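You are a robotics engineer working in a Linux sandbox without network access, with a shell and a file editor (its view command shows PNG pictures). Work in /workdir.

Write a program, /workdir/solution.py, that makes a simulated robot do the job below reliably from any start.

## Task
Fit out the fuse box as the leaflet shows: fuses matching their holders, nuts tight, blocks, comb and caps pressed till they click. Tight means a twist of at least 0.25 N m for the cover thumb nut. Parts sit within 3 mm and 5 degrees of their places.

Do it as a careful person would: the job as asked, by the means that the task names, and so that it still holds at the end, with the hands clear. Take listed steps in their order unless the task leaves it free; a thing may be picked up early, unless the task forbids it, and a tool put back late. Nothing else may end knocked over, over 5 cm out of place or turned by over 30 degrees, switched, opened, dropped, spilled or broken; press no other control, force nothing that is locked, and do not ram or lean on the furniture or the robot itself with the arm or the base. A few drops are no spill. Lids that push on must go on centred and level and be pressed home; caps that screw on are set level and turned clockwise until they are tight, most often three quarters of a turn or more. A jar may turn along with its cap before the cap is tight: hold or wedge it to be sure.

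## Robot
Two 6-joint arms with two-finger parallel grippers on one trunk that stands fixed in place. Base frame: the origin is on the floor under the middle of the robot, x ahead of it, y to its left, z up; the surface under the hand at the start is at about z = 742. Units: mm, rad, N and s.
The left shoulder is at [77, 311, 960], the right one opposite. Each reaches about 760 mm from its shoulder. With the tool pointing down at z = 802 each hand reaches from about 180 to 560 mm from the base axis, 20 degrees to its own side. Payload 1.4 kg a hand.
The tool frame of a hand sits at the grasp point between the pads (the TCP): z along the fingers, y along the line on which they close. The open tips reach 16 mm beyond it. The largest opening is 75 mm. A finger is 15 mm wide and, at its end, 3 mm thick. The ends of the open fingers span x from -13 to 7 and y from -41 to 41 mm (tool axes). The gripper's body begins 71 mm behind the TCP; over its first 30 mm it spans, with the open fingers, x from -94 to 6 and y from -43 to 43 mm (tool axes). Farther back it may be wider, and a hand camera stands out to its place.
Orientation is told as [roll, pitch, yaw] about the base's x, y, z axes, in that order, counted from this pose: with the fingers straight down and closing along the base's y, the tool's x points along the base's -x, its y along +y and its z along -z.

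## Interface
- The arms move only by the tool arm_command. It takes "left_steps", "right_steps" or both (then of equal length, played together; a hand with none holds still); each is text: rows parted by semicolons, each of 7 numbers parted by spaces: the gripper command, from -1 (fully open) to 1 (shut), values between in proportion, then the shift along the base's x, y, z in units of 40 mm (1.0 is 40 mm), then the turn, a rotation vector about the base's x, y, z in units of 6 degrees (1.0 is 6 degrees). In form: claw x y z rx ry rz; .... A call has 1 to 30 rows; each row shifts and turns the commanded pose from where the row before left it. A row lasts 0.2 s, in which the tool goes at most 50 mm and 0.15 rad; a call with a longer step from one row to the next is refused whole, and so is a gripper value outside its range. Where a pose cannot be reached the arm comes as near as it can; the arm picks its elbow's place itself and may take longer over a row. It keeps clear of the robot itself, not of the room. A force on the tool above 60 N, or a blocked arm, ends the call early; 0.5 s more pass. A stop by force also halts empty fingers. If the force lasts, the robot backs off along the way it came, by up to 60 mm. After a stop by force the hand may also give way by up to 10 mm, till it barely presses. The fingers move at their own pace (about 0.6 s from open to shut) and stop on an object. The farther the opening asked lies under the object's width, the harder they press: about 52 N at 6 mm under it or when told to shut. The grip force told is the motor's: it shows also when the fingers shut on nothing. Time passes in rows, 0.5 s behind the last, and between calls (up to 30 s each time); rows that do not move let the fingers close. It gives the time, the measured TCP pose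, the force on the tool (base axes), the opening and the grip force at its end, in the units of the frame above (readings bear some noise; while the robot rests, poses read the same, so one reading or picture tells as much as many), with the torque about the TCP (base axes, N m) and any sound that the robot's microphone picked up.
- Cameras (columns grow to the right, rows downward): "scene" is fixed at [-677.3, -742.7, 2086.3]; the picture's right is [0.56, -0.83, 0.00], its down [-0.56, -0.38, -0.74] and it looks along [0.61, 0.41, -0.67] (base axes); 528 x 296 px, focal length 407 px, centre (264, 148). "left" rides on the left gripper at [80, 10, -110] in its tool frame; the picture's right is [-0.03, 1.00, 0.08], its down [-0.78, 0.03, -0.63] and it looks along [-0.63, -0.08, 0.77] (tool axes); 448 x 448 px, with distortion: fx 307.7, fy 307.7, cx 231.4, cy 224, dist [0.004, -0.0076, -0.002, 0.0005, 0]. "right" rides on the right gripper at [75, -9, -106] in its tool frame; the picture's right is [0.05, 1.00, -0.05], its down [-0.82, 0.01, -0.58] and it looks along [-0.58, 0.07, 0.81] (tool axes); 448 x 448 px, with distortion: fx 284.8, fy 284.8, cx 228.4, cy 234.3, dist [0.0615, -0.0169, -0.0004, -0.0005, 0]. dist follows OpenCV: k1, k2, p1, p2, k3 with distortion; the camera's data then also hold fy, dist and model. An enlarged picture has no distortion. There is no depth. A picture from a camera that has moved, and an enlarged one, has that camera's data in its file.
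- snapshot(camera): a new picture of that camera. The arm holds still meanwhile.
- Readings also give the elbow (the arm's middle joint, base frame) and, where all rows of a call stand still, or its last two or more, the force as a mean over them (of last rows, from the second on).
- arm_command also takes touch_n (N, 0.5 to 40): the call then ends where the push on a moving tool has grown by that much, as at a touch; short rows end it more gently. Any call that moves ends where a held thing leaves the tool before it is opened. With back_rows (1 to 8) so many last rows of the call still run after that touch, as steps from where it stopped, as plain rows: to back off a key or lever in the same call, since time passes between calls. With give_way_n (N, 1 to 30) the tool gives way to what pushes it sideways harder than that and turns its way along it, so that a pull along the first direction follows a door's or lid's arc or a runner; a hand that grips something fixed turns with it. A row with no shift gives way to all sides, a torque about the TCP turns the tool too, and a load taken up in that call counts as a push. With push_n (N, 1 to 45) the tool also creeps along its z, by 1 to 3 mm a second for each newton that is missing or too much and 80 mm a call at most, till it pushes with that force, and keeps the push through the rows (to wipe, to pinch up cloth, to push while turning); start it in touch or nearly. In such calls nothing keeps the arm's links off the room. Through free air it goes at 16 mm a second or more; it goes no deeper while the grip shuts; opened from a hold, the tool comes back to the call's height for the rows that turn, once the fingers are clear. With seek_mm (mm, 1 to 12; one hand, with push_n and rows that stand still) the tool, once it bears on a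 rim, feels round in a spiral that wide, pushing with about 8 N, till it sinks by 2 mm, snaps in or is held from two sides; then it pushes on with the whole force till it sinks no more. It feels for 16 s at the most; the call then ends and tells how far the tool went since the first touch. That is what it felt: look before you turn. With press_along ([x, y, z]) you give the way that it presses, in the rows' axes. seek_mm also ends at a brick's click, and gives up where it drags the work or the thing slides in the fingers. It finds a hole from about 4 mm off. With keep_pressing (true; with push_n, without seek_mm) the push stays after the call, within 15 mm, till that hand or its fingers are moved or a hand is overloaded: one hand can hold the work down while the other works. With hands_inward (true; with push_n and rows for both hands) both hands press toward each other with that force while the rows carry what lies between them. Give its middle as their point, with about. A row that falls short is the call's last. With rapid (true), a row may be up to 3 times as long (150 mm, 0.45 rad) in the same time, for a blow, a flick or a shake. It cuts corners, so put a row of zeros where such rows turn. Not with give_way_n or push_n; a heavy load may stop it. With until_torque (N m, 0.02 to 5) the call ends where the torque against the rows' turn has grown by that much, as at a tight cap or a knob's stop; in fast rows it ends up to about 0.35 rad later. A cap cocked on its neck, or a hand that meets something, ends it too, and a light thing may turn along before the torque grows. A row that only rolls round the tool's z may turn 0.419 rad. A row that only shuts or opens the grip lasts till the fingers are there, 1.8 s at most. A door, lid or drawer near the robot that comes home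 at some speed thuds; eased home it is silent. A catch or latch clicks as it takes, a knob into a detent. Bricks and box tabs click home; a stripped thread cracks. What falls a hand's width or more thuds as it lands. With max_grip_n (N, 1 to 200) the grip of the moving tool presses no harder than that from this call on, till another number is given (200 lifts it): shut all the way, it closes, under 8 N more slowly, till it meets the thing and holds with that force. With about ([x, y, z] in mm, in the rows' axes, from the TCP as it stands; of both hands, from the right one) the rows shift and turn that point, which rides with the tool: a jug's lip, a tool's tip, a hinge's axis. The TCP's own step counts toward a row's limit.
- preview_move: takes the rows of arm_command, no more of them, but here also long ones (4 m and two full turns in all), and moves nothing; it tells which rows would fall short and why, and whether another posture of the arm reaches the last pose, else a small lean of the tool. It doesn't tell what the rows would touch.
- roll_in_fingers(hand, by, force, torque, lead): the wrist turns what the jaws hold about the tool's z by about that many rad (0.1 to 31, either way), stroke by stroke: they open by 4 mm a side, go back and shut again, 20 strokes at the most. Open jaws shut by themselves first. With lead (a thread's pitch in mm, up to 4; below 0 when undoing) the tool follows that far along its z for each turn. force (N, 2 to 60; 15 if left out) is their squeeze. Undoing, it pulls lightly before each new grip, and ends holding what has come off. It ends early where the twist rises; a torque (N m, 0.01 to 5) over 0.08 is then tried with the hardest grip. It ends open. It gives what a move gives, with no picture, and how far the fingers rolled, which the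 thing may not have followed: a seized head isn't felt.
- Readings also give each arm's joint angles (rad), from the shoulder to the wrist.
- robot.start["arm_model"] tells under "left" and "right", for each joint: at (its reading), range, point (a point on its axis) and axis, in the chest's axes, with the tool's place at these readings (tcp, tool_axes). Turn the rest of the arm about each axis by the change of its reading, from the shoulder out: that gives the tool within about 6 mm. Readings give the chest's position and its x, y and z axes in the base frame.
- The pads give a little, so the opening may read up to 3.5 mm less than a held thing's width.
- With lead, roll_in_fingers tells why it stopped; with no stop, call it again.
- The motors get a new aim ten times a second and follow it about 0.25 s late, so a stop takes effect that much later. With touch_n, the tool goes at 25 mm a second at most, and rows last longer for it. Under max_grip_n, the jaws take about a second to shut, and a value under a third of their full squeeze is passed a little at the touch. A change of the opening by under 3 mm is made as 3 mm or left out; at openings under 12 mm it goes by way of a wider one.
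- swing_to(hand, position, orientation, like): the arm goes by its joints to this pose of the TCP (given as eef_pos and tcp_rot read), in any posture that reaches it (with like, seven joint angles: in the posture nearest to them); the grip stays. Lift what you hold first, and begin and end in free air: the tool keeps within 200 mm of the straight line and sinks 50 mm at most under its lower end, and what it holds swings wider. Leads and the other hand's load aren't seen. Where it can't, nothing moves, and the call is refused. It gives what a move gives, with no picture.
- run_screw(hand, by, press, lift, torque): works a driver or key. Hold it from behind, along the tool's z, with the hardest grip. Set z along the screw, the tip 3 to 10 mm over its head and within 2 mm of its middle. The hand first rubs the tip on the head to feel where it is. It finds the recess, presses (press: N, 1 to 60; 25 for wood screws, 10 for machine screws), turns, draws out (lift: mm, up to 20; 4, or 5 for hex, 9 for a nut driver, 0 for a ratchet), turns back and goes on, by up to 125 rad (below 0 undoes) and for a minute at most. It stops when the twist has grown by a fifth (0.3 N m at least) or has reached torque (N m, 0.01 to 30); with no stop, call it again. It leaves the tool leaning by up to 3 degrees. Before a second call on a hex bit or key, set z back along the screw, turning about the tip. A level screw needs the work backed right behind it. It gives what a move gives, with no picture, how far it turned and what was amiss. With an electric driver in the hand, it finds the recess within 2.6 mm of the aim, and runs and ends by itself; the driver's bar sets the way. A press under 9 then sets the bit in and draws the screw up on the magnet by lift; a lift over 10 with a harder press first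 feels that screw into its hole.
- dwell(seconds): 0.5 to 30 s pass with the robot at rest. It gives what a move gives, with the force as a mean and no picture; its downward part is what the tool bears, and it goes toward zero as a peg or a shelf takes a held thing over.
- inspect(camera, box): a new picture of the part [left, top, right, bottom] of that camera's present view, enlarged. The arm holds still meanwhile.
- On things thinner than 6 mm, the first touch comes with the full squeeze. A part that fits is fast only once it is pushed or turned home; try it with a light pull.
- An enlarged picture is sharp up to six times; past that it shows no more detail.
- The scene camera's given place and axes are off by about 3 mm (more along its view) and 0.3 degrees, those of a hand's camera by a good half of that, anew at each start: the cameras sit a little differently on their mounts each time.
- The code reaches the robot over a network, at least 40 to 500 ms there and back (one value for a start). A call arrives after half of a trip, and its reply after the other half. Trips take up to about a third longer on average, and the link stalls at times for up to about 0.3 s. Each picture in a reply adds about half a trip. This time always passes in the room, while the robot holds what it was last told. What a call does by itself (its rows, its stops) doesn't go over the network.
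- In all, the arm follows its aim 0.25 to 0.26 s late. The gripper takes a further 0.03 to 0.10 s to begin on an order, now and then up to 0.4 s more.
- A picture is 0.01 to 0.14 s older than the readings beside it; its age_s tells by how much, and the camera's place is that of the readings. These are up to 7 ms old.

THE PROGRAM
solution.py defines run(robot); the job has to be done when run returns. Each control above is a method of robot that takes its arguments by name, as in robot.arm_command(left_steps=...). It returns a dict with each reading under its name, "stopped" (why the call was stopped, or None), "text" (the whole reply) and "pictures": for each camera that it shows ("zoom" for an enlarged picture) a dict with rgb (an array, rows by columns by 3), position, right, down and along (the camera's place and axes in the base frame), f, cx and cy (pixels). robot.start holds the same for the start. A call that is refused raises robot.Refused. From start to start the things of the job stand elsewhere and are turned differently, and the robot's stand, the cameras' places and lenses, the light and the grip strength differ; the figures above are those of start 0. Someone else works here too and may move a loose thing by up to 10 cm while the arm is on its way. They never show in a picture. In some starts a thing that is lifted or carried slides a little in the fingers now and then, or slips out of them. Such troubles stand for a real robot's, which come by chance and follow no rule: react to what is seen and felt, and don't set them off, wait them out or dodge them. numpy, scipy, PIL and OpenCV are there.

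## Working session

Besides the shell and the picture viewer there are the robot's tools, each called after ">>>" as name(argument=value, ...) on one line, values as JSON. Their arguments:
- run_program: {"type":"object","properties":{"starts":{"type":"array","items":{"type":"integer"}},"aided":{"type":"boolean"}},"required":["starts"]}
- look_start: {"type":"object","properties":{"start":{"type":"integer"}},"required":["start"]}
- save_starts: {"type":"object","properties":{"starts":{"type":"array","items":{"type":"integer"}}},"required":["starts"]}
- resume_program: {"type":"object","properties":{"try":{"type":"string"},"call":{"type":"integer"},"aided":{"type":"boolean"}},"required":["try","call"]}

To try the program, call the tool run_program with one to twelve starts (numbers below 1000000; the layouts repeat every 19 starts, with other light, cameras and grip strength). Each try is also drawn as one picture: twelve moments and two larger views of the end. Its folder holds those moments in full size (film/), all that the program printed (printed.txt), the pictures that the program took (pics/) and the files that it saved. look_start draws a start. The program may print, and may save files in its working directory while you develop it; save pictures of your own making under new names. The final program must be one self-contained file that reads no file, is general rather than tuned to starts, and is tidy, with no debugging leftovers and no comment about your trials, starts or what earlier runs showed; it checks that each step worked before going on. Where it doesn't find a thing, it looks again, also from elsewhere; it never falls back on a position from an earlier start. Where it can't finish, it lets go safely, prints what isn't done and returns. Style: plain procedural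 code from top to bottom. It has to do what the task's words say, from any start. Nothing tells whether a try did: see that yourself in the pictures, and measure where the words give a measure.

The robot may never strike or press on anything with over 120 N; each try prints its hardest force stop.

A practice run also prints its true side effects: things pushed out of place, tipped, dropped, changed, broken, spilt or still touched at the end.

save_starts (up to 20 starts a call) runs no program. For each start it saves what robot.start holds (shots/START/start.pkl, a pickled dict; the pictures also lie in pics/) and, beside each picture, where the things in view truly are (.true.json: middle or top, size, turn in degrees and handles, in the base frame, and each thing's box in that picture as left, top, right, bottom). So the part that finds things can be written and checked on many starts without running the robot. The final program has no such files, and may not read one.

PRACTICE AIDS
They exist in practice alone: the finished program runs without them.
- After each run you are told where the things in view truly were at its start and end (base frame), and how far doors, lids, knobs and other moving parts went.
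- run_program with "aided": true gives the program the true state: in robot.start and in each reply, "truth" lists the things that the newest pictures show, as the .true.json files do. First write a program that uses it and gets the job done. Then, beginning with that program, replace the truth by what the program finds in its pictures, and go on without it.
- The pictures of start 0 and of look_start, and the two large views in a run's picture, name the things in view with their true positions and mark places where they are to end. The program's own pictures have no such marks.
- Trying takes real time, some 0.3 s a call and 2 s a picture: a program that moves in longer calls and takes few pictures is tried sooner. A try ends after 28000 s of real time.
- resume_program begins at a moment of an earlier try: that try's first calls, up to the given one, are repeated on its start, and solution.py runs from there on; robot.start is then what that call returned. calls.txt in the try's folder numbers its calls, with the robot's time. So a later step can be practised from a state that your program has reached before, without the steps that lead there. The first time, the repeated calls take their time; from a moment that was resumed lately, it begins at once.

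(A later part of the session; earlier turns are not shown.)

>>> run_program(starts=[381,388,390,391,392,393,394,395,396,397,398,408], aided=true)

```text
start 381: the program ran to its end; ended at 5115 s after 3000 calls; force stops 2, the hardest at 60 N; side effects: none; picture: runs/049_start381/film.png
truly, at the start (base frame, mm): blue cartridge fuse middle [575.0, 505.0, 754.0], turned 88.0 degrees; red cartridge fuse middle [351.0, 164.0, 754.0], turned 94.0 degrees; green cartridge fuse middle [373.0, 309.0, 754.0], turned 36.0 degrees; yellow cartridge fuse middle [528.0, 420.0, 754.0], turned -110.0 degrees; fuse box cover middle [543.0, -196.0, 758.0], turned -77.0 degrees; blue fuse holder middle [460.0, 473.0, 745.0], turned -92.0 degrees; fuse cap middle [457.0, -249.0, 745.0], turned 135.0 degrees; red fuse holder middle [437.0, 368.0, 745.0], turned 96.0 degrees; fuse cap middle [382.0, 184.0, 745.0], turned 81.0 degrees; green fuse holder middle [268.0, 365.0, 745.0], turned 174.0 degrees; yellow fuse holder middle [614.0, 569.0, 745.0], turned -79.0 degrees; fuse cap middle [379.0, -44.0, 745.0], turned -69.0 degrees; isolator block middle [488.0, 274.0, 767.0], turned -108.0 degrees; busbar comb middle [731.0, 316.0, 739.0], turned 59.0 degrees; cover thumb nut middle [363.0, -252.0, 741.0], turned -57.0 degrees; cover thumb nut middle [666.0, 212.0, 741.0], turned -96.0 degrees
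truly, at the end (base frame, mm): blue cartridge fuse middle [457.0, 101.0, 812.0], turned 66.0 degrees; red cartridge fuse middle [458.0, 77.0, 812.0], turned -39.0 degrees; green cartridge fuse middle [460.0, 54.0, 812.0], turned -67.0 degrees; yellow cartridge fuse middle [459.0, 30.0, 812.0], turned -140.0 degrees; fuse box cover middle [459.0, 84.0, 806.0], turned -89.0 degrees; blue fuse holder middle [458.0, 101.0, 789.0], turned -89.0 degrees; fuse cap middle [458.0, 77.0, 829.0], turned -32.0 degrees; red fuse holder middle [458.0, 77.0, 789.0], turned -89.0 degrees; fuse cap middle [459.0, 54.0, 829.0], turned 49.0 degrees; green fuse holder middle [459.0, 54.0, 789.0], turned -89.0 degrees; fuse cap middle [459.0, 30.0, 829.0], turned 17.0 degrees; yellow fuse holder middle [459.0, 30.0, 789.0], turned -89.0 degrees; fuse cap middle [458.0, 101.0, 829.0], turned 30.0 degrees; isolator block middle [457.0, 132.0, 794.0], turned -89.0 degrees; busbar comb middle [498.0, 82.0, 797.0], turned -89.0 degrees; cover thumb nut middle [456.0, 176.0, 823.0], turned 16.0 degrees
SystemExit('too many calls')
3001 11

start 388: the program ran to its end; ended at 2741 s after 1912 calls; force stops 0; side effects: none; picture: runs/049_start388/film.png
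truly, at the start (base frame, mm): blue cartridge fuse middle [485.0, 189.0, 759.0], turned -123.0 degrees; yellow cartridge fuse middle [459.0, 144.0, 759.0], turned 46.0 degrees; fuse box cover middle [579.0, -288.0, 763.0], turned 89.0 degrees; blue fuse holder middle [484.0, 270.0, 752.0], turned -86.0 degrees; fuse cap middle [369.0, -67.0, 751.0], turned -5.0 degrees; red fuse holder middle [333.0, 34.0, 752.0], turned -58.0 degrees; fuse cap middle [352.0, -408.0, 751.0], turned -93.0 degrees; green fuse holder middle [357.0, 128.0, 752.0], turned -24.0 degrees; fuse cap middle [411.0, -332.0, 751.0], turned 60.0 degrees; yellow fuse holder middle [364.0, 368.0, 752.0], turned -32.0 degrees; fuse cap middle [347.0, -318.0, 751.0], turned 55.0 degrees; isolator block middle [748.0, 167.0, 758.0], turned -89.0 degrees; busbar comb middle [278.0, 202.0, 746.0], turned -44.0 degrees; cover thumb nut middle [381.0, -237.0, 748.0], turned 12.0 degrees; cover thumb nut middle [439.0, -239.0, 748.0], turned -106.0 degrees; fuse box base middle [532.0, -7.0, 784.0], turned -108.0 degrees
truly, at the end (base frame, mm): blue cartridge fuse middle [530.0, 6.0, 811.0], turned -128.0 degrees; yellow cartridge fuse middle [509.0, -53.0, 811.0], turned 176.0 degrees; fuse box cover middle [526.0, -8.0, 805.0], turned -110.0 degrees; blue fuse holder middle [530.0, 6.0, 790.0], turned -110.0 degrees; fuse cap middle [530.0, 6.0, 826.0], turned -166.0 degrees; red fuse holder middle [523.0, -13.0, 790.0], turned -110.0 degrees; fuse cap middle [509.0, -53.0, 826.0], turned 162.0 degrees; green fuse holder middle [517.0, -33.0, 790.0], turned -110.0 degrees; fuse cap middle [523.0, -13.0, 826.0], turned -173.0 degrees; yellow fuse holder middle [510.0, -53.0, 790.0], turned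 -110.0 degrees; fuse cap middle [517.0, -33.0, 826.0], turned -161.0 degrees; isolator block middle [540.0, 32.0, 794.0], turned -110.0 degrees; busbar comb middle [557.0, -22.0, 797.0], turned -110.0 degrees; cover thumb nut middle [498.0, -82.0, 820.0], turned -71.0 degrees; cover thumb nut middle [553.0, 68.0, 820.0], turned -132.0 degrees
1912 2

start 390: the program ran to its end; ended at 2683 s after 1537 calls; force stops 0; side effects: none; picture: runs/049_start390/film.png
truly, at the start (base frame, mm): blue cartridge fuse middle [443.0, 184.0, 758.0], turned -99.0 degrees; red cartridge fuse middle [440.0, 147.0, 758.0], turned -121.0 degrees; yellow cartridge fuse middle [384.0, -169.0, 758.0], turned 21.0 degrees; fuse box cover middle [528.0, -295.0, 762.0], turned -76.0 degrees; blue fuse holder middle [300.0, 2.0, 750.0], turned 27.0 degrees; fuse cap middle [613.0, -184.0, 750.0], turned 59.0 degrees; red fuse holder middle [338.0, 147.0, 766.0], turned -97.0 degrees; fuse cap middle [327.0, -79.0, 750.0], turned -89.0 degrees; green fuse holder middle [299.0, 245.0, 750.0], turned 55.0 degrees; fuse cap middle [289.0, -195.0, 750.0], turned -4.0 degrees; yellow fuse holder middle [601.0, 458.0, 750.0], turned 161.0 degrees; fuse cap middle [224.0, -346.0, 750.0], turned -160.0 degrees; isolator block middle [343.0, 397.0, 757.0], turned -66.0 degrees; busbar comb middle [684.0, 288.0, 745.0], turned -75.0 degrees; cover thumb nut middle [316.0, -226.0, 747.0], turned 65.0 degrees; cover thumb nut middle [462.0, -554.0, 747.0], turned 18.0 degrees
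truly, at the end (base frame, mm): blue cartridge fuse middle [505.0, -39.0, 809.0], turned -91.0 degrees; red cartridge fuse middle [503.0, -60.0, 809.0], turned 30.0 degrees; fuse box cover middle [504.0, -54.0, 804.0], turned -96.0 degrees; blue fuse holder middle [505.0, -40.0, 789.0], turned -95.0 degrees; fuse cap middle [503.0, -60.0, 824.0], turned 112.0 degrees; red fuse holder middle [504.0, -60.0, 789.0], turned -95.0 degrees; fuse cap middle [505.0, -40.0, 824.0], turned 84.0 degrees; green fuse holder middle [501.0, -81.0, 789.0], turned -95.0 degrees; fuse cap middle [499.0, -101.0, 824.0], turned -99.0 degrees; yellow fuse holder middle [499.0, -101.0, 789.0], turned -95.0 degrees; fuse cap middle [501.0, -81.0, 824.0], turned 45.0 degrees; isolator block middle [508.0, -13.0, 793.0], turned -95.0 degrees; busbar comb middle [538.0, -60.0, 795.0], turned -96.0 degrees; cover thumb nut middle [497.0, -133.0, 818.0], turned 94.0 degrees; cover thumb nut middle [512.0, 26.0, 818.0], turned -170.0 degrees
1537 1

start 391: the program ran to its end; ended at 3987 s after 2148 calls; force stops 0; side effects: none; picture: runs/049_start391/film.png
truly, at the start (base frame, mm): blue cartridge fuse middle [381.0, 353.0, 765.0], turned -52.0 degrees; red cartridge fuse middle [498.0, 405.0, 765.0], turned 25.0 degrees; green cartridge fuse middle [652.0, 309.0, 765.0], turned -172.0 degrees; yellow cartridge fuse middle [549.0, 394.0, 765.0], turned -34.0 degrees; fuse box cover middle [646.0, -351.0, 768.0], turned -19.0 degrees; blue fuse holder middle [503.0, 512.0, 757.0], turned 102.0 degrees; fuse cap middle [367.0, -470.0, 757.0], turned -142.0 degrees; red fuse holder middle [274.0, 423.0, 757.0], turned 167.0 degrees; fuse cap middle [370.0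, -265.0, 757.0], turned -176.0 degrees; green fuse holder middle [360.0, 169.0, 757.0], turned -22.0 degrees; fuse cap middle [443.0, -490.0, 757.0], turned -37.0 degrees; yellow fuse holder middle [652.0, 17.0, 757.0], turned -179.0 degrees; fuse cap middle [427.0, -167.0, 757.0], turned -111.0 degrees; isolator block middle [284.0, 284.0, 763.0], turned -112.0 degrees; busbar comb middle [606.0, 348.0, 751.0], turned -84.0 degrees; cover thumb nut middle [625.0, -228.0, 753.0], turned 179.0 degrees
truly, at the end (base frame, mm): blue cartridge fuse middle [505.0, 4.0, 816.0], turned 116.0 degrees; red cartridge fuse middle [506.0, -18.0, 816.0], turned -41.0 degrees; green cartridge fuse middle [507.0, -38.0, 816.0], turned -92.0 degrees; yellow cartridge fuse middle [508.0, -58.0, 816.0], turned -99.0 degrees; fuse box cover middle [505.0, -10.0, 810.0], turned -86.0 degrees; blue fuse holder middle [504.0, 4.0, 795.0], turned -86.0 degrees; fuse cap middle [509.0, -59.0, 831.0], turned 132.0 degrees; red fuse holder middle [505.0, -17.0, 795.0], turned -86.0 degrees; fuse cap middle [506.0, -17.0, 831.0], turned 66.0 degrees; green fuse holder middle [507.0, -38.0, 795.0], turned -86.0 degrees; fuse cap middle [507.0, -38.0, 831.0], turned -130.0 degrees; yellow fuse holder middle [508.0, -59.0, 795.0], turned -86.0 degrees; fuse cap middle [504.0, 4.0, 831.0], turned -126.0 degrees; isolator block middle [502.0, 31.0, 800.0], turned -86.0 degrees; busbar comb middle [540.0, -11.0, 802.0], turned -86.0 degrees; cover thumb nut middle [511.0, -91.0, 825.0], turned 92.0 degrees
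2148 0

start 392: the program ran to its end; ended at 2515 s after 1738 calls; force stops 1, the hardest at 60 N; side effects: none; picture: runs/049_start392/film.png
truly, at the start (base frame, mm): blue cartridge fuse middle [477.0, 283.0, 753.0], turned 169.0 degrees; green cartridge fuse middle [687.0, 54.0, 753.0], turned -167.0 degrees; yellow cartridge fuse middle [471.0, 384.0, 753.0], turned -135.0 degrees; fuse box cover middle [615.0, -296.0, 757.0], turned -108.0 degrees; blue fuse holder middle [348.0, 65.0, 744.0], turned -168.0 degrees; fuse cap middle [715.0, -50.0, 744.0], turned 118.0 degrees; red fuse holder middle [533.0, 380.0, 744.0], turned -175.0 degrees; fuse cap middle [745.0, -437.0, 744.0], turned -105.0 degrees; green fuse holder middle [382.0, 313.0, 744.0], turned 70.0 degrees; fuse cap middle [409.0, -439.0, 744.0], turned -74.0 degrees; yellow fuse holder middle [452.0, 505.0, 744.0], turned 134.0 degrees; fuse cap middle [442.0, -308.0, 744.0], turned -47.0 degrees; isolator block middle [512.0, 194.0, 752.0], turned -174.0 degrees; busbar comb middle [698.0, 445.0, 738.0], turned -132.0 degrees; cover thumb nut middle [433.0, -189.0, 741.0], turned 24.0 degrees; cover thumb nut middle [599.0, -504.0, 741.0], turned -12.0 degrees
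truly, at the end (base frame, mm): blue cartridge fuse middle [526.0, -4.0, 809.0], turned -54.0 degrees; green cartridge fuse middle [526.0, -49.0, 809.0], turned -75.0 degrees; yellow cartridge fuse middle [526.0, -71.0, 809.0], turned -165.0 degrees; fuse box cover middle [527.0, -18.0, 803.0], turned -90.0 degrees; blue fuse holder middle [526.0, -4.0, 786.0], turned -90.0 degrees; fuse cap middle [527.0, -71.0, 825.0], turned -83.0 degrees; red fuse holder middle [526.0, -26.0, 786.0], turned -90.0 degrees; fuse cap middle [526.0, -26.0, 825.0], turned 65.0 degrees; green fuse holder middle [527.0, -49.0, 786.0], turned -90.0 degrees; fuse cap middle [526.0, -4.0, 825.0], turned -59.0 degrees; yellow fuse holder middle [527.0, -71.0, 786.0], turned -90.0 degrees; fuse cap middle [527.0, -49.0, 825.0], turned -30.0 degrees; isolator block middle [526.0, 26.0, 791.0], turned -90.0 degrees; cover thumb nut middle [526.0, 69.0, 819.0], turned 134.0 degrees; cover thumb nut middle [527.0, -106.0, 819.0], turned 73.0 degrees
1738 1

start 393: the program ran to its end; ended at 2368 s after 1607 calls; force stops 0; side effects: none; picture: runs/049_start393/film.png
truly, at the start (base frame, mm): red cartridge fuse middle [377.0, 275.0, 763.0], turned 75.0 degrees; green cartridge fuse middle [328.0, 349.0, 763.0], turned -23.0 degrees; yellow cartridge fuse middle [362.0, 176.0, 763.0], turned -34.0 degrees; fuse box cover middle [637.0, -204.0, 766.0], turned -75.0 degrees; blue fuse holder middle [613.0, 550.0, 755.0], turned -141.0 degrees; fuse cap middle [465.0, -183.0, 754.0], turned 9.0 degrees; red fuse holder middle [415.0, 505.0, 755.0], turned -177.0 degrees; fuse cap middle [446.0, -298.0, 754.0], turned -152.0 degrees; green fuse holder middle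 [309.0, 118.0, 755.0], turned 10.0 degrees; fuse cap middle [433.0, -391.0, 754.0], turned -142.0 degrees; yellow fuse holder middle [403.0, 360.0, 771.0], turned -101.0 degrees; fuse cap middle [548.0, -342.0, 754.0], turned 6.0 degrees; isolator block middle [483.0, 234.0, 775.0], turned -90.0 degrees; busbar comb middle [757.0, 339.0, 749.0], turned 47.0 degrees; cover thumb nut middle [374.0, 8.0, 751.0], turned 156.0 degrees; cover thumb nut middle [407.0, -129.0, 751.0], turned -105.0 degrees
truly, at the end (base frame, mm): red cartridge fuse middle [490.0, 57.0, 816.0], turned -111.0 degrees; green cartridge fuse middle [490.0, 36.0, 816.0], turned -137.0 degrees; yellow cartridge fuse middle [489.0, 15.0, 816.0], turned 73.0 degrees; fuse box cover middle [490.0, 66.0, 810.0], turned -92.0 degrees; blue fuse holder middle [491.0, 79.0, 795.0], turned -92.0 degrees; fuse cap middle [490.0, 57.0, 832.0], turned -174.0 degrees; red fuse holder middle [490.0, 58.0, 795.0], turned -92.0 degrees; fuse cap middle [489.0, 36.0, 832.0], turned -152.0 degrees; green fuse holder middle [489.0, 36.0, 795.0], turned -92.0 degrees; fuse cap middle [489.0, 15.0, 832.0], turned 67.0 degrees; yellow fuse holder middle [489.0, 15.0, 795.0], turned -92.0 degrees; fuse cap middle [491.0, 79.0, 832.0], turned 69.0 degrees; isolator block middle [492.0, 108.0, 799.0], turned -92.0 degrees; busbar comb middle [526.0, 60.0, 802.0], turned -92.0 degrees; cover thumb nut middle [494.0, 148.0, 826.0], turned 53.0 degrees; cover thumb nut middle [488.0, -18.0, 826.0], turned -109.0 degrees
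1607 0

start 394: the program ran to its end; ended at 2421 s after 1660 calls; force stops 0; side effects: none; picture: runs/049_start394/film.png
truly, at the start (base frame, mm): blue cartridge fuse middle [318.0, -67.0, 750.0], turned -119.0 degrees; red cartridge fuse middle [479.0, 218.0, 750.0], turned -174.0 degrees; green cartridge fuse middle [535.0, 149.0, 750.0], turned -119.0 degrees; yellow cartridge fuse middle [526.0, 351.0, 750.0], turned -32.0 degrees; fuse box cover middle [515.0, -287.0, 753.0], turned -95.0 degrees; blue fuse holder middle [319.0, 328.0, 741.0], turned 46.0 degrees; fuse cap middle [288.0, -270.0, 741.0], turned -157.0 degrees; red fuse holder middle [574.0, 493.0, 741.0], turned 153.0 degrees; fuse cap middle [691.0, -459.0, 741.0], turned -118.0 degrees; green fuse holder middle [253.0, 72.0, 741.0], turned -34.0 degrees; fuse cap middle [516.0, -520.0, 741.0], turned 18.0 degrees; yellow fuse holder middle [467.0, 336.0, 741.0], turned -16.0 degrees; fuse cap middle [329.0, -363.0, 741.0], turned -48.0 degrees; isolator block middle [466.0, 154.0, 762.0], turned -82.0 degrees; busbar comb middle [767.0, 329.0, 736.0], turned 156.0 degrees; cover thumb nut middle [371.0, -230.0, 738.0], turned -117.0 degrees
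truly, at the end (base frame, mm): red cartridge fuse middle [501.0, -50.0, 805.0], turned -50.0 degrees; green cartridge fuse middle [499.0, -72.0, 805.0], turned -140.0 degrees; yellow cartridge fuse middle [498.0, -95.0, 805.0], turned -80.0 degrees; fuse box cover middle [503.0, -43.0, 799.0], turned -95.0 degrees; blue fuse holder middle [504.0, -28.0, 782.0], turned -95.0 degrees; fuse cap middle [504.0, -28.0, 821.0], turned 122.0 degrees; red fuse holder middle [502.0, -50.0, 782.0], turned -95.0 degrees; fuse cap middle [502.0, -50.0, 821.0], turned -38.0 degrees; green fuse holder middle [500.0, -72.0, 782.0], turned -95.0 degrees; fuse cap middle [500.0, -72.0, 821.0], turned -122.0 degrees; yellow fuse holder middle [498.0, -94.0, 782.0], turned -95.0 degrees; fuse cap middle [498.0, -94.0, 821.0], turned -93.0 degrees; isolator block middle [507.0, 1.0, 787.0], turned -95.0 degrees; busbar comb middle [540.0, -50.0, 790.0], turned -95.0 degrees; cover thumb nut middle [510.0, 42.0, 814.0], turned 11.0 degrees; cover thumb nut middle [496.0, -129.0, 814.0], turned 179.0 degrees
1660 0

start 395: the program ran to its end; ended at 2756 s after 1853 calls; force stops 0; side effects: none; picture: runs/049_start395/film.png
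truly, at the start (base frame, mm): blue cartridge fuse middle [750.0, 315.0, 754.0], turned -109.0 degrees; red cartridge fuse middle [705.0, 345.0, 754.0], turned -90.0 degrees; green cartridge fuse middle [531.0, 203.0, 754.0], turned 15.0 degrees; yellow cartridge fuse middle [680.0, 473.0, 754.0], turned 170.0 degrees; fuse box cover middle [496.0, -247.0, 758.0], turned -109.0 degrees; blue fuse holder middle [386.0, 182.0, 746.0], turned 168.0 degrees; fuse cap middle [355.0, -318.0, 746.0], turned -18.0 degrees; red fuse holder middle [377.0, 511.0, 746.0], turned -132.0 degrees; fuse cap middle [261.0, -28.0, 746.0], turned 157.0 degrees; green fuse holder middle [263.0, 278.0, 746.0], turned -84.0 degrees; fuse cap middle [309.0, -140.0, 746.0], turned 168.0 degrees; yellow fuse holder middle [491.0, 308.0, 762.0], turned -92.0 degrees; fuse cap middle [572.0, -382.0, 746.0], turned 124.0 degrees; isolator block middle [425.0, 408.0, 753.0], turned 81.0 degrees; busbar comb middle [652.0, 13.0, 740.0], turned -109.0 degrees; cover thumb nut middle [409.0, -373.0, 742.0], turned 12.0 degrees
truly, at the end (base frame, mm): blue cartridge fuse middle [505.0, 52.0, 810.0], turned -172.0 degrees; red cartridge fuse middle [506.0, 30.0, 810.0], turned -92.0 degrees; green cartridge fuse middle [506.0, 7.0, 810.0], turned 149.0 degrees; yellow cartridge fuse middle [507.0, -15.0, 810.0], turned -118.0 degrees; fuse box cover middle [506.0, 38.0, 804.0], turned -88.0 degrees; blue fuse holder middle [505.0, 52.0, 787.0], turned -88.0 degrees; fuse cap middle [505.0, 30.0, 826.0], turned -3.0 degrees; red fuse holder middle [505.0, 30.0, 787.0], turned -88.0 degrees; fuse cap middle [506.0, 7.0, 826.0], turned 145.0 degrees; green fuse holder middle [506.0, 8.0,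 787.0], turned -88.0 degrees; fuse cap middle [505.0, 52.0, 826.0], turned 49.0 degrees; yellow fuse holder middle [507.0, -14.0, 787.0], turned -88.0 degrees; fuse cap middle [507.0, -15.0, 826.0], turned 179.0 degrees; isolator block middle [504.0, 82.0, 792.0], turned -89.0 degrees; busbar comb middle [542.0, 34.0, 795.0], turned -88.0 degrees; cover thumb nut middle [509.0, -49.0, 820.0], turned -36.0 degrees
1853 1

start 396: the program ran to its end; ended at 2567 s after 1590 calls; force stops 0; side effects: none; picture: runs/049_start396/film.png
truly, at the start (base frame, mm): blue cartridge fuse middle [400.0, 411.0, 754.0], turned -156.0 degrees; red cartridge fuse middle [657.0, 208.0, 754.0], turned 176.0 degrees; green cartridge fuse middle [702.0, 193.0, 754.0], turned 128.0 degrees; yellow cartridge fuse middle [711.0, 88.0, 754.0], turned -27.0 degrees; fuse box cover middle [572.0, -135.0, 757.0], turned -80.0 degrees; blue fuse holder middle [425.0, 351.0, 746.0], turned 102.0 degrees; fuse cap middle [396.0, -3.0, 745.0], turned 59.0 degrees; red fuse holder middle [367.0, 529.0, 746.0], turned -115.0 degrees; fuse cap middle [652.0, -283.0, 745.0], turned -173.0 degrees; green fuse holder middle [317.0, 374.0, 746.0], turned -65.0 degrees; fuse cap middle [413.0, -94.0, 745.0], turned -12.0 degrees; yellow fuse holder middle [302.0, 264.0, 746.0], turned 128.0 degrees; fuse cap middle [365.0, -261.0, 745.0], turned 154.0 degrees; isolator block middle [459.0, 275.0, 766.0], turned -80.0 degrees; busbar comb middle [515.0, 593.0, 740.0], turned -17.0 degrees; cover thumb nut middle [428.0, -181.0, 742.0], turned 88.0 degrees
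truly, at the end (base frame, mm): blue cartridge fuse middle [504.0, 122.0, 806.0], turned 155.0 degrees; red cartridge fuse middle [509.0, 100.0, 806.0], turned 81.0 degrees; green cartridge fuse middle [514.0, 81.0, 806.0], turned -121.0 degrees; yellow cartridge fuse middle [520.0, 60.0, 806.0], turned 75.0 degrees; fuse box cover middle [508.0, 108.0, 801.0], turned -76.0 degrees; blue fuse holder middle [503.0, 121.0, 785.0], turned -76.0 degrees; fuse cap middle [508.0, 101.0, 822.0], turned -107.0 degrees; red fuse holder middle [508.0, 101.0, 785.0], turned -76.0 degrees; fuse cap middle [519.0, 60.0, 822.0], turned -94.0 degrees; green fuse holder middle [514.0, 80.0, 785.0], turned -76.0 degrees; fuse cap middle [503.0, 121.0, 822.0], turned -140.0 degrees; yellow fuse holder middle [519.0, 60.0, 785.0], turned -76.0 degrees; fuse cap middle [514.0, 81.0, 822.0], turned 135.0 degrees; isolator block middle [497.0, 149.0, 789.0], turned -76.0 degrees; cover thumb nut middle [527.0, 28.0, 816.0], turned -125.0 degrees; cover thumb nut middle [487.0, 187.0, 816.0], turned -43.0 degrees
1590 2

start 397: the program ran to its end; ended at 3122 s after 1974 calls; force stops 0; side effects: none; picture: runs/049_start397/film.png
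truly, at the start (base frame, mm): blue cartridge fuse middle [501.0, 358.0, 756.0], turned -115.0 degrees; red cartridge fuse middle [708.0, -207.0, 756.0], turned -52.0 degrees; green cartridge fuse middle [458.0, 270.0, 756.0], turned -96.0 degrees; yellow cartridge fuse middle [622.0, 392.0, 756.0], turned -50.0 degrees; fuse box cover middle [678.0, -357.0, 760.0], turned -79.0 degrees; blue fuse holder middle [475.0, 405.0, 748.0], turned 67.0 degrees; fuse cap middle [415.0, -364.0, 748.0], turned 32.0 degrees; red fuse holder middle [411.0, 289.0, 748.0], turned 3.0 degrees; fuse cap middle [424.0, -32.0, 748.0], turned -172.0 degrees; green fuse holder middle [766.0, 427.0, 748.0], turned -172.0 degrees; fuse cap middle [418.0, -263.0, 748.0], turned 8.0 degrees; yellow fuse holder middle [517.0, 130.0, 748.0], turned 159.0 degrees; fuse cap middle [427.0, -432.0, 748.0], turned -179.0 degrees; isolator block middle [385.0, 56.0, 755.0], turned -148.0 degrees; busbar comb middle [765.0, 197.0, 743.0], turned 12.0 degrees; cover thumb nut middle [437.0, -92.0, 745.0], turned -51.0 degrees
truly, at the end (base frame, mm): blue cartridge fuse middle [583.0, -89.0, 808.0], turned 166.0 degrees; green cartridge fuse middle [572.0, -128.0, 808.0], turned 116.0 degrees; fuse box cover middle [579.0, -103.0, 802.0], turned -106.0 degrees; blue fuse holder middle [583.0, -89.0, 787.0], turned -106.0 degrees; fuse cap middle [566.0, -149.0, 823.0], turned -101.0 degrees; red fuse holder middle [578.0, -109.0, 787.0], turned -106.0 degrees; fuse cap middle [583.0, -89.0, 823.0], turned 109.0 degrees; green fuse holder middle [572.0, -129.0, 787.0], turned -106.0 degrees; fuse cap middle [572.0, -129.0, 823.0], turned -9.0 degrees; yellow fuse holder middle [566.0, -149.0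, 787.0], turned -106.0 degrees; fuse cap middle [578.0, -109.0, 823.0], turned -164.0 degrees; isolator block middle [591.0, -63.0, 791.0], turned -106.0 degrees; busbar comb middle [613.0, -116.0, 794.0], turned -106.0 degrees; cover thumb nut middle [602.0, -26.0, 817.0], turned 172.0 degrees; cover thumb nut middle [557.0, -180.0, 817.0], turned 116.0 degrees
1974 2

start 398: the program ran to its end; ended at 3875 s after 2808 calls; force stops 0; side effects: none; picture: runs/049_start398/film.png
truly, at the start (base frame, mm): red cartridge fuse middle [660.0, -214.0, 748.0], turned 111.0 degrees; green cartridge fuse middle [762.0, 298.0, 748.0], turned 129.0 degrees; fuse box cover middle [673.0, -403.0, 752.0], turned -112.0 degrees; blue fuse holder middle [487.0, 155.0, 741.0], turned -69.0 degrees; fuse cap middle [394.0, -479.0, 740.0], turned -56.0 degrees; red fuse holder middle [394.0, 19.0, 741.0], turned 169.0 degrees; fuse cap middle [413.0, -359.0, 740.0], turned 91.0 degrees; green fuse holder middle [509.0, 64.0, 756.0], turned 79.0 degrees; yellow fuse holder middle [362.0, 207.0, 741.0], turned 115.0 degrees; fuse cap middle [460.0, -519.0, 740.0], turned 123.0 degrees; isolator block middle [436.0, 329.0, 760.0], turned 78.0 degrees; busbar comb middle [491.0, 444.0, 735.0], turned 37.0 degrees; cover thumb nut middle [236.0, -457.0, 737.0], turned -157.0 degrees; cover thumb nut middle [441.0, -315.0, 737.0], turned 93.0 degrees; fuse box base middle [553.0, -96.0, 773.0], turned -91.0 degrees; fuse rack middle [655.0, 197.0, 740.0], turned -144.0 degrees
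truly, at the end (base frame, mm): green cartridge fuse middle [461.0, -125.0, 801.0], turned 135.0 degrees; fuse box cover middle [465.0, -96.0, 795.0], turned -95.0 degrees; blue fuse holder middle [465.0, -83.0, 780.0], turned -95.0 degrees; fuse cap middle [464.0, -104.0, 816.0], turned -166.0 degrees; red fuse holder middle [464.0, -104.0, 780.0], turned -95.0 degrees; fuse cap middle [461.0, -146.0, 816.0], turned 84.0 degrees; green fuse holder middle [462.0, -125.0, 780.0], turned -95.0 degrees; fuse cap middle [462.0, -125.0, 816.0], turned -155.0 degrees; yellow fuse holder middle [461.0, -146.0, 780.0], turned -95.0 degrees; fuse cap middle [465.0, -83.0, 816.0], turned 162.0 degrees; isolator block middle [468.0, -55.0, 784.0], turned -95.0 degrees; busbar comb middle [499.0, -103.0, 787.0], turned -95.0 degrees; cover thumb nut middle [458.0, -178.0, 810.0], turned 18.0 degrees; cover thumb nut middle [471.0, -16.0, 810.0], turned 123.0 degrees
2808 11

start 408: the program ran to its end; ended at 2630 s after 1880 calls; force stops 0; side effects: none; picture: runs/049_start408/film.png
truly, at the start (base frame, mm): blue cartridge fuse middle [446.0, 204.0, 757.0], turned -54.0 degrees; red cartridge fuse middle [718.0, 393.0, 757.0], turned -163.0 degrees; fuse box cover middle [596.0, -255.0, 761.0], turned -102.0 degrees; blue fuse holder middle [386.0, 376.0, 748.0], turned -2.0 degrees; red fuse holder middle [401.0, -8.0, 748.0], turned -14.0 degrees; fuse cap middle [580.0, -397.0, 748.0], turned 165.0 degrees; green fuse holder middle [484.0, 237.0, 748.0], turned 26.0 degrees; fuse cap middle [629.0, -475.0, 748.0], turned -167.0 degrees; yellow fuse holder middle [535.0, 548.0, 748.0], turned 73.0 degrees; fuse cap middle [529.0, -447.0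, 748.0], turned -32.0 degrees; isolator block middle [370.0, 159.0, 756.0], turned 15.0 degrees; busbar comb middle [772.0, 295.0, 742.0], turned -37.0 degrees; cover thumb nut middle [386.0, -162.0, 744.0], turned 145.0 degrees
truly, at the end (base frame, mm): blue cartridge fuse middle [584.0, 42.0, 814.0], turned -46.0 degrees; red cartridge fuse middle [583.0, 18.0, 814.0], turned -100.0 degrees; fuse box cover middle [585.0, 26.0, 808.0], turned -89.0 degrees; blue fuse holder middle [584.0, 42.0, 791.0], turned -89.0 degrees; fuse cap middle [584.0, 42.0, 831.0], turned 48.0 degrees; red fuse holder middle [584.0, 19.0, 791.0], turned -89.0 degrees; fuse cap middle [584.0, -28.0, 831.0], turned -12.0 degrees; green fuse holder middle [584.0, -4.0, 791.0], turned -89.0 degrees; fuse cap middle [584.0, -4.0, 831.0], turned -84.0 degrees; yellow fuse holder middle [585.0, -28.0, 791.0], turned -89.0 degrees; fuse cap middle [584.0, 19.0, 831.0], turned 167.0 degrees; isolator block middle [583.0, 72.0, 796.0], turned -89.0 degrees; busbar comb middle [623.0, 23.0, 799.0], turned -89.0 degrees; cover thumb nut middle [582.0, 115.0, 825.0], turned 40.0 degrees; cover thumb nut middle [586.0, -63.0, 825.0], turned -81.0 degrees
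1880 0
```

```bash
cd /workdir; for r in runs/049_*; do grep TROUBLE $r/log.txt | sed "s/^/${r: -3} /; s/; the commanded pose is now the measured one//" | cut -c1-170; done; cat tools/lg.sh
```

```text
381 581  TROUBLE stopped in row 3 (left hand): the force on the tool passed its limit at 60 N (the readings are from after the stop) @ fit_part deliver mount press bear_d
381 787  TROUBLE stopped in row 4 (left hand): the force on the tool passed its limit at 60 N (the readings are from after the stop) @ fit_part deliver mount press bear_d
381 1163  TROUBLE the nut is not on its seat @ fit_part deliver mount 
381 1968  TROUBLE the box could not be slid to its place @ slide_box 
381 2106  TROUBLE the box could not be slid to its place @ slide_box 
381 2243  TROUBLE the box could not be slid to its place @ slide_box 
381 2381  TROUBLE the box could not be slid to its place @ slide_box 
381 2523  TROUBLE the box could not be slid to its place @ slide_box 
381 2665  TROUBLE the box could not be slid to its place @ slide_box 
381 2808  TROUBLE the box could not be slid to its place @ slide_box 
381 2948  TROUBLE the box could not be slid to its place @ slide_box 
388 208  TROUBLE stopped in row 6 (right hand): the held thing left the tool @ make_room deliver put_down come_over travel play 
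388 1100  TROUBLE the arm did not get there @ fit_part deliver mount let_go set_opening play 
390 642  TROUBLE that is out of the right arm's reach @ fit_part deliver mount steer 
392 490  TROUBLE stopped in row 6 (left hand): the force on the tool passed its limit at 60 N (the readings are from after the stop) @ fit_part deliver mount press bear_d
395 535  TROUBLE stopped in row 6 (left hand): the held thing left the tool @ fit_part deliver put_down come_over travel play 
396 442  TROUBLE stopped in row 5 (left hand): the held thing left the tool @ fit_part deliver put_down come_over travel play 
396 466  TROUBLE stopped in row 16 (left hand): the held thing left the tool @ fit_part deliver put_down come_over travel play 
397 873  TROUBLE the fingers closed to 13.3 mm, not on the comb @ fit_part deliver pick_up close_on 
397 1234  TROUBLE the arm did not get there @ fit_part deliver mount secure tighten let_go set_opening play 
398 1377  TROUBLE the arm did not get there @ fit_part deliver pick_up come_over travel play 
398 1763  TROUBLE the box could not be slid to its place @ slide_box 
398 1875  TROUBLE the box could not be slid to its place @ slide_box 
398 1990  TROUBLE the box could not be slid to its place @ slide_box 
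398 2105  TROUBLE the box could not be slid to its place @ slide_box 
398 2220  TROUBLE the box could not be slid to its place @ slide_box 
398 2334  TROUBLE the box could not be slid to its place @ slide_box 
398 2449  TROUBLE the box could not be slid to its place @ slide_box 
398 2569  TROUBLE the box could not be slid to its place @ slide_box 
398 2682  TROUBLE the box could not be slid to its place @ slide_box 
398 2803  TROUBLE the box could not be slid to its place @ do_job persist slide_box 
#!/bin/bash
# lg.sh RUN FROM TO [regex]
cat /workdir/runs/$1*/log.txt | awk -v a=${2:-0} -v b=${3:-99999} '($1+0>=a && $1+0<=b) || ($1+0==0 && b==99999)' | grep -E "${4:-.}" | grep -v '^    ' | cut -c1-150
```

```bash
cd /workdir && tools/lg.sh 049_start381 1815 1900 "SLIDE|dragged|found" | head -40; echo; tools/lg.sh 049_start398 1600 1720 "SLIDE|dragged|found" | head -30; echo;  tools/lg.sh 049_start381 0 400 "SLIDE|dragged|found" | head -30
```

```text
1841 box SLIDE 79.0 75.0 ('right', array([ 0.42,  0.  , -0.91])) 
1846  dragged [0.6 0.2 1.2] [-0.1 -0.0 -0.2] [-2.1 -3.5 0.8] 
1847  dragged [12.5 -2.1 0.9] [-0.1 0.4 -0.4] [-1.0 -1.3 1.0] 
1848  dragged [15.2 -1.6 0.3] [1.8 0.8 -0.5] [-2.4 -0.5 0.4] 
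1849  dragged [16.0 -1.9 1.0] [4.0 1.2 -0.7] [-1.8 2.3 1.6] 
1850  dragged [17.0 -2.4 0.5] [6.2 1.8 -0.8] [-8.6 -3.1 1.6] 
1851  dragged [18.2 -2.8 1.0] [8.3 2.4 -1.0] [-10.8 -4.8 1.3] 
1852  dragged [19.0 -2.5 1.8] [10.6 3.0 -1.4] [-9.3 0.8 1.9] 
1853  dragged [20.2 -2.6 2.3] [12.7 3.6 -1.8] [-9.1 3.4 3.7] 
1854  dragged [20.7 -3.2 1.6] [15.0 4.3 -2.1] [-20.3 -10.9 4.3] 
1855  dragged [21.7 -3.3 2.4] [17.2 5.0 -2.6] [-19.6 -5.4 4.6] 
1860 box found .58 [0.0 1.2 -16.6 0.3] #223
1860 box SLIDE 79.9 75.0 ('right', array([ 0.42,  0.  , -0.91])) 
1868  dragged [0.0 0.1 0.2] [-0.0 -0.0 -0.0] [-0.5 0.3 0.8] 
1869  dragged [9.8 -1.6 -0.5] [0.4 0.3 0.1] [-1.1 -2.2 0.5] 
1870  dragged [15.9 -0.5 0.0] [1.6 0.5 0.1] [-3.2 -1.9 0.6] 
1871  dragged [16.9 -1.2 -0.2] [3.8 0.8 0.1] [-5.7 -4.6 2.2] 
1872  dragged [17.8 -1.3 -0.2] [6.0 1.1 0.1] [-10.2 -5.2 2.0] 
1873  dragged [18.7 -1.8 0.4] [8.3 1.5 0.0] [-10.2 -3.9 0.8] 
1874  dragged [19.7 -1.9 0.8] [10.5 2.0 -0.1] [-12.1 -4.9 2.8] 
1875  dragged [20.6 -2.1 0.4] [12.7 2.5 -0.2] [-16.5 -7.1 1.7] 
1876  dragged [21.4 -2.4 0.9] [14.9 3.0 -0.4] [-17.2 -4.0 2.8] 
1877  dragged [22.2 -2.6 1.6] [17.1 3.6 -0.7] [-15.1 -2.3 0.5] 
1882 box found .59 [0.0 -0.1 -15.9 0.3] #224
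1882 box SLIDE 79.6 75.0 ('right', array([ 0.42,  0.  , -0.91])) 
1889  dragged [-0.5 1.5 0.8] [0.1 -0.3 -0.2] [1.0 2.0 0.8] 
1890  dragged [11.3 -0.7 0.3] [0.1 -0.1 -0.2] [-1.2 -2.0 1.1] 
1891  dragged [15.6 -1.7 0.2] [1.7 0.2 -0.3] [-2.6 -2.6 0.9] 
1892  dragged [16.6 -2.1 0.1] [3.9 0.7 -0.3] [-5.7 -3.6 0.8] 
1893  dragged [17.9 -1.9 0.5] [6.0 1.2 -0.4] [-7.9 -1.7 0.6] 
1894  dragged [18.2 -2.3 0.7] [8.3 1.7 -0.5] [-6.4 -1.5 1.3] 
1895  dragged [19.6 -2.3 1.0] [10.5 2.2 -0.7] [-9.5 -0.1 1.9] 
1896  dragged [20.6 -2.7 1.2] [12.7 2.9 -1.0] [-14.4 -3.2 2.6] 
1897  dragged [21.1 -2.9 1.2] [14.9 3.5 -1.2] [-17.6 -7.9 4.5] 
1898  dragged [22.3 -3.3 1.3] [17.1 4.3 -1.5] [-20.8 -9.1 2.9] 

1657 box SLIDE 95.5 75.0 ('right', array([ 0.34, -0.03, -0.94])) 
1662  dragged [0.5 -0.7 -0.9] [-0.1 0.1 0.2] [1.0 0.0 1.9] 
1663  dragged [3.9 -1.0 -1.1] [1.6 0.1 0.4] [-3.2 -1.5 0.3] 
1664  dragged [4.9 -1.7 -0.8] [3.8 0.2 0.6] [-7.1 -2.1 1.4] 
1665  dragged [6.0 -1.9 -0.4] [6.0 0.4 0.6] [-7.9 0.0 0.8] 
1666  dragged [6.9 -2.2 0.1] [8.3 0.6 0.6] [-9.8 -1.6 1.7] 
1667  dragged [7.6 -2.6 0.2] [10.5 0.8 0.6] [-13.8 -1.4 2.1] 
1668  dragged [8.2 -3.0 0.5] [12.8 1.1 0.5] [-17.2 -3.1 1.0] 
1669  dragged [9.2 -3.1 0.8] [15.1 1.4 0.3] [-16.7 -1.3 3.4] 
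1670  dragged [10.2 -3.3 1.3] [17.3 1.8 0.0] [-19.0 -0.7 1.2] 
1674 box found .59 [0.1 0.3 -4.0 0.2] #195
1674 box SLIDE 95.1 75.0 ('right', array([ 0.34, -0.02, -0.94])) 
1681  dragged [-0.8 -0.6 -0.3] [0.2 0.1 0.1] [-1.2 -1.3 1.0] 
1682  dragged [4.4 -0.8 -0.1] [1.5 0.1 0.1] [-2.4 -1.7 1.0] 
1683  dragged [5.1 -1.3 0.1] [3.8 0.2 0.1] [-5.0 2.1 1.1] 
1684  dragged [5.9 -1.7 0.7] [6.0 0.2 -0.1] [-7.2 -0.6 2.2] 
1685  dragged [6.6 -2.2 0.5] [8.3 0.4 -0.2] [-11.7 -0.8 1.9] 
1686  dragged [7.5 -2.2 0.8] [10.5 0.6 -0.3] [-13.4 -1.2 3.8] 
1687  dragged [8.6 -2.7 1.1] [12.7 0.8 -0.6] [-15.4 0.3 2.2] 
1688  dragged [9.5 -3.0 1.5] [15.0 1.1 -0.9] [-18.6 -1.8 3.0] 
1689  dragged [11.4 -2.6 2.1] [17.0 1.3 -1.3] [-20.0 -2.7 4.5] 
1693 box found .59 [-0.1 0.1 -4.3 0.3] #196
1693 box SLIDE 93.9 75.0 ('right', array([ 0.34, -0.03, -0.94])) 
1698  dragged [-1.4 -0.1 -1.2] [0.3 0.0 0.2] [-0.9 -0.2 0.4] 
1699  dragged [4.6 0.6 0.7] [1.5 -0.2 0.1] [-2.7 1.8 1.5] 
1700  dragged [5.1 -0.0 0.6] [3.8 -0.5 -0.0] [-6.6 0.6 3.8] 
1701  dragged [6.0 -0.6 0.9] [6.0 -0.6 -0.2] [-6.4 2.4 3.8] 
1702  dragged [6.6 -0.8 1.3] [8.2 -0.7 -0.5] [-9.5 -0.3 0.4] 
1703  dragged [7.5 -1.2 1.3] [10.4 -0.7 -0.7] [-13.4 -0.7 4.6] 
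1704  dragged [8.4 -1.7 1.4] [12.7 -0.7 -1.0] [-16.0 0.5 3.1] 

267 box SLIDE -83.8 75.0 ('left', array([ 0.09, -0.  , -1.  ])) 
271  dragged [0.5 0.1 0.1] [-0.1 -0.0 -0.0] [0.9 -0.2 1.5] 
272  dragged [-0.9 -1.5 -0.3] [-2.2 0.3 0.0] [7.3 -3.1 0.9] 
273  dragged [-3.0 -1.8 -1.1] [-4.2 0.7 0.3] [0.3 1.9 -1.3] 
274  dragged [-3.7 -2.3 -0.7] [-6.5 1.2 0.4] [6.9 -0.2 -2.4] 
275  dragged [-5.5 -2.1 -0.6] [-8.5 1.6 0.5] [4.9 1.2 -0.1] 
276  dragged [-11.7 -0.5 2.0] [-9.6 1.8 0.1] [11.1 -3.5 -0.6] 
277  dragged [-15.3 -0.5 2.5] [-11.3 1.9 -0.4] [13.6 -2.4 1.5] 
278  dragged [-24.2 1.1 3.9] [-11.9 1.8 -1.1] [11.5 -0.7 3.9] 
279  dragged [-33 1.5 5.1] [-12.6 1.5 -2.1] [14.3 -3.1 4.0] 
280  dragged [-39 2.0 4.5] [-13.9 1.2 -3.1] [11.8 -0.1 6.2] 
281  dragged [-47 1.9 3.7] [-14.6 0.9 -3.8] [14.2 0.2 5.7] 
282  dragged [-54 1.5 4.3] [-15.6 0.8 -4.0] [15.5 -1.0 7.6] 
283  dragged [-63 0.2 4.5] [-16.2 0.9 -4.0] [15.8 -0.6 4.0] 
284  dragged [-72 0.3 5.0] [-16.8 0.9 -4.0] [17.5 -0.5 7.7] 
288 box found .69 [1.1 -4.4 5.5 0.2] #30
288 box SLIDE -23.5 75.0 ('left', array([ 0.,  0., -1.])) 
292  dragged [0.2 -0.1 0.2] [-0.0 0.0 -0.0] [0.0 -0.1 0.3] 
293  dragged [-3.0 -0.6 -1.2] [-1.8 0.1 0.2] [5.1 -1.7 -0.2] 
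294  dragged [-3.8 -1.2 -0.8] [-4.0 0.3 0.4] [7.8 -1.1 -0.5] 
295  dragged [-5.1 -1.5 -1.0] [-6.2 0.6 0.6] [3.5 1.2 -1.9] 
296  dragged [-6.2 -2.4 -0.9] [-8.4 1.1 0.8] [9.0 -0.3 -1.4] 
297  dragged [-12.4 -1.8 0.9] [-9.5 1.4 0.6] [9.2 -1.6 1.3] 
298  dragged [-18.5 -0.6 2.3] [-10.7 1.5 0.1] [11.8 -1.4 2.7] 
299  dragged [-26.1 0.5 3.0] [-11.0 1.3 -0.5] [12.3 -2.1 3.6] 
303 box found .71 [0.5 -1.8 1.7 0.2] #31
```

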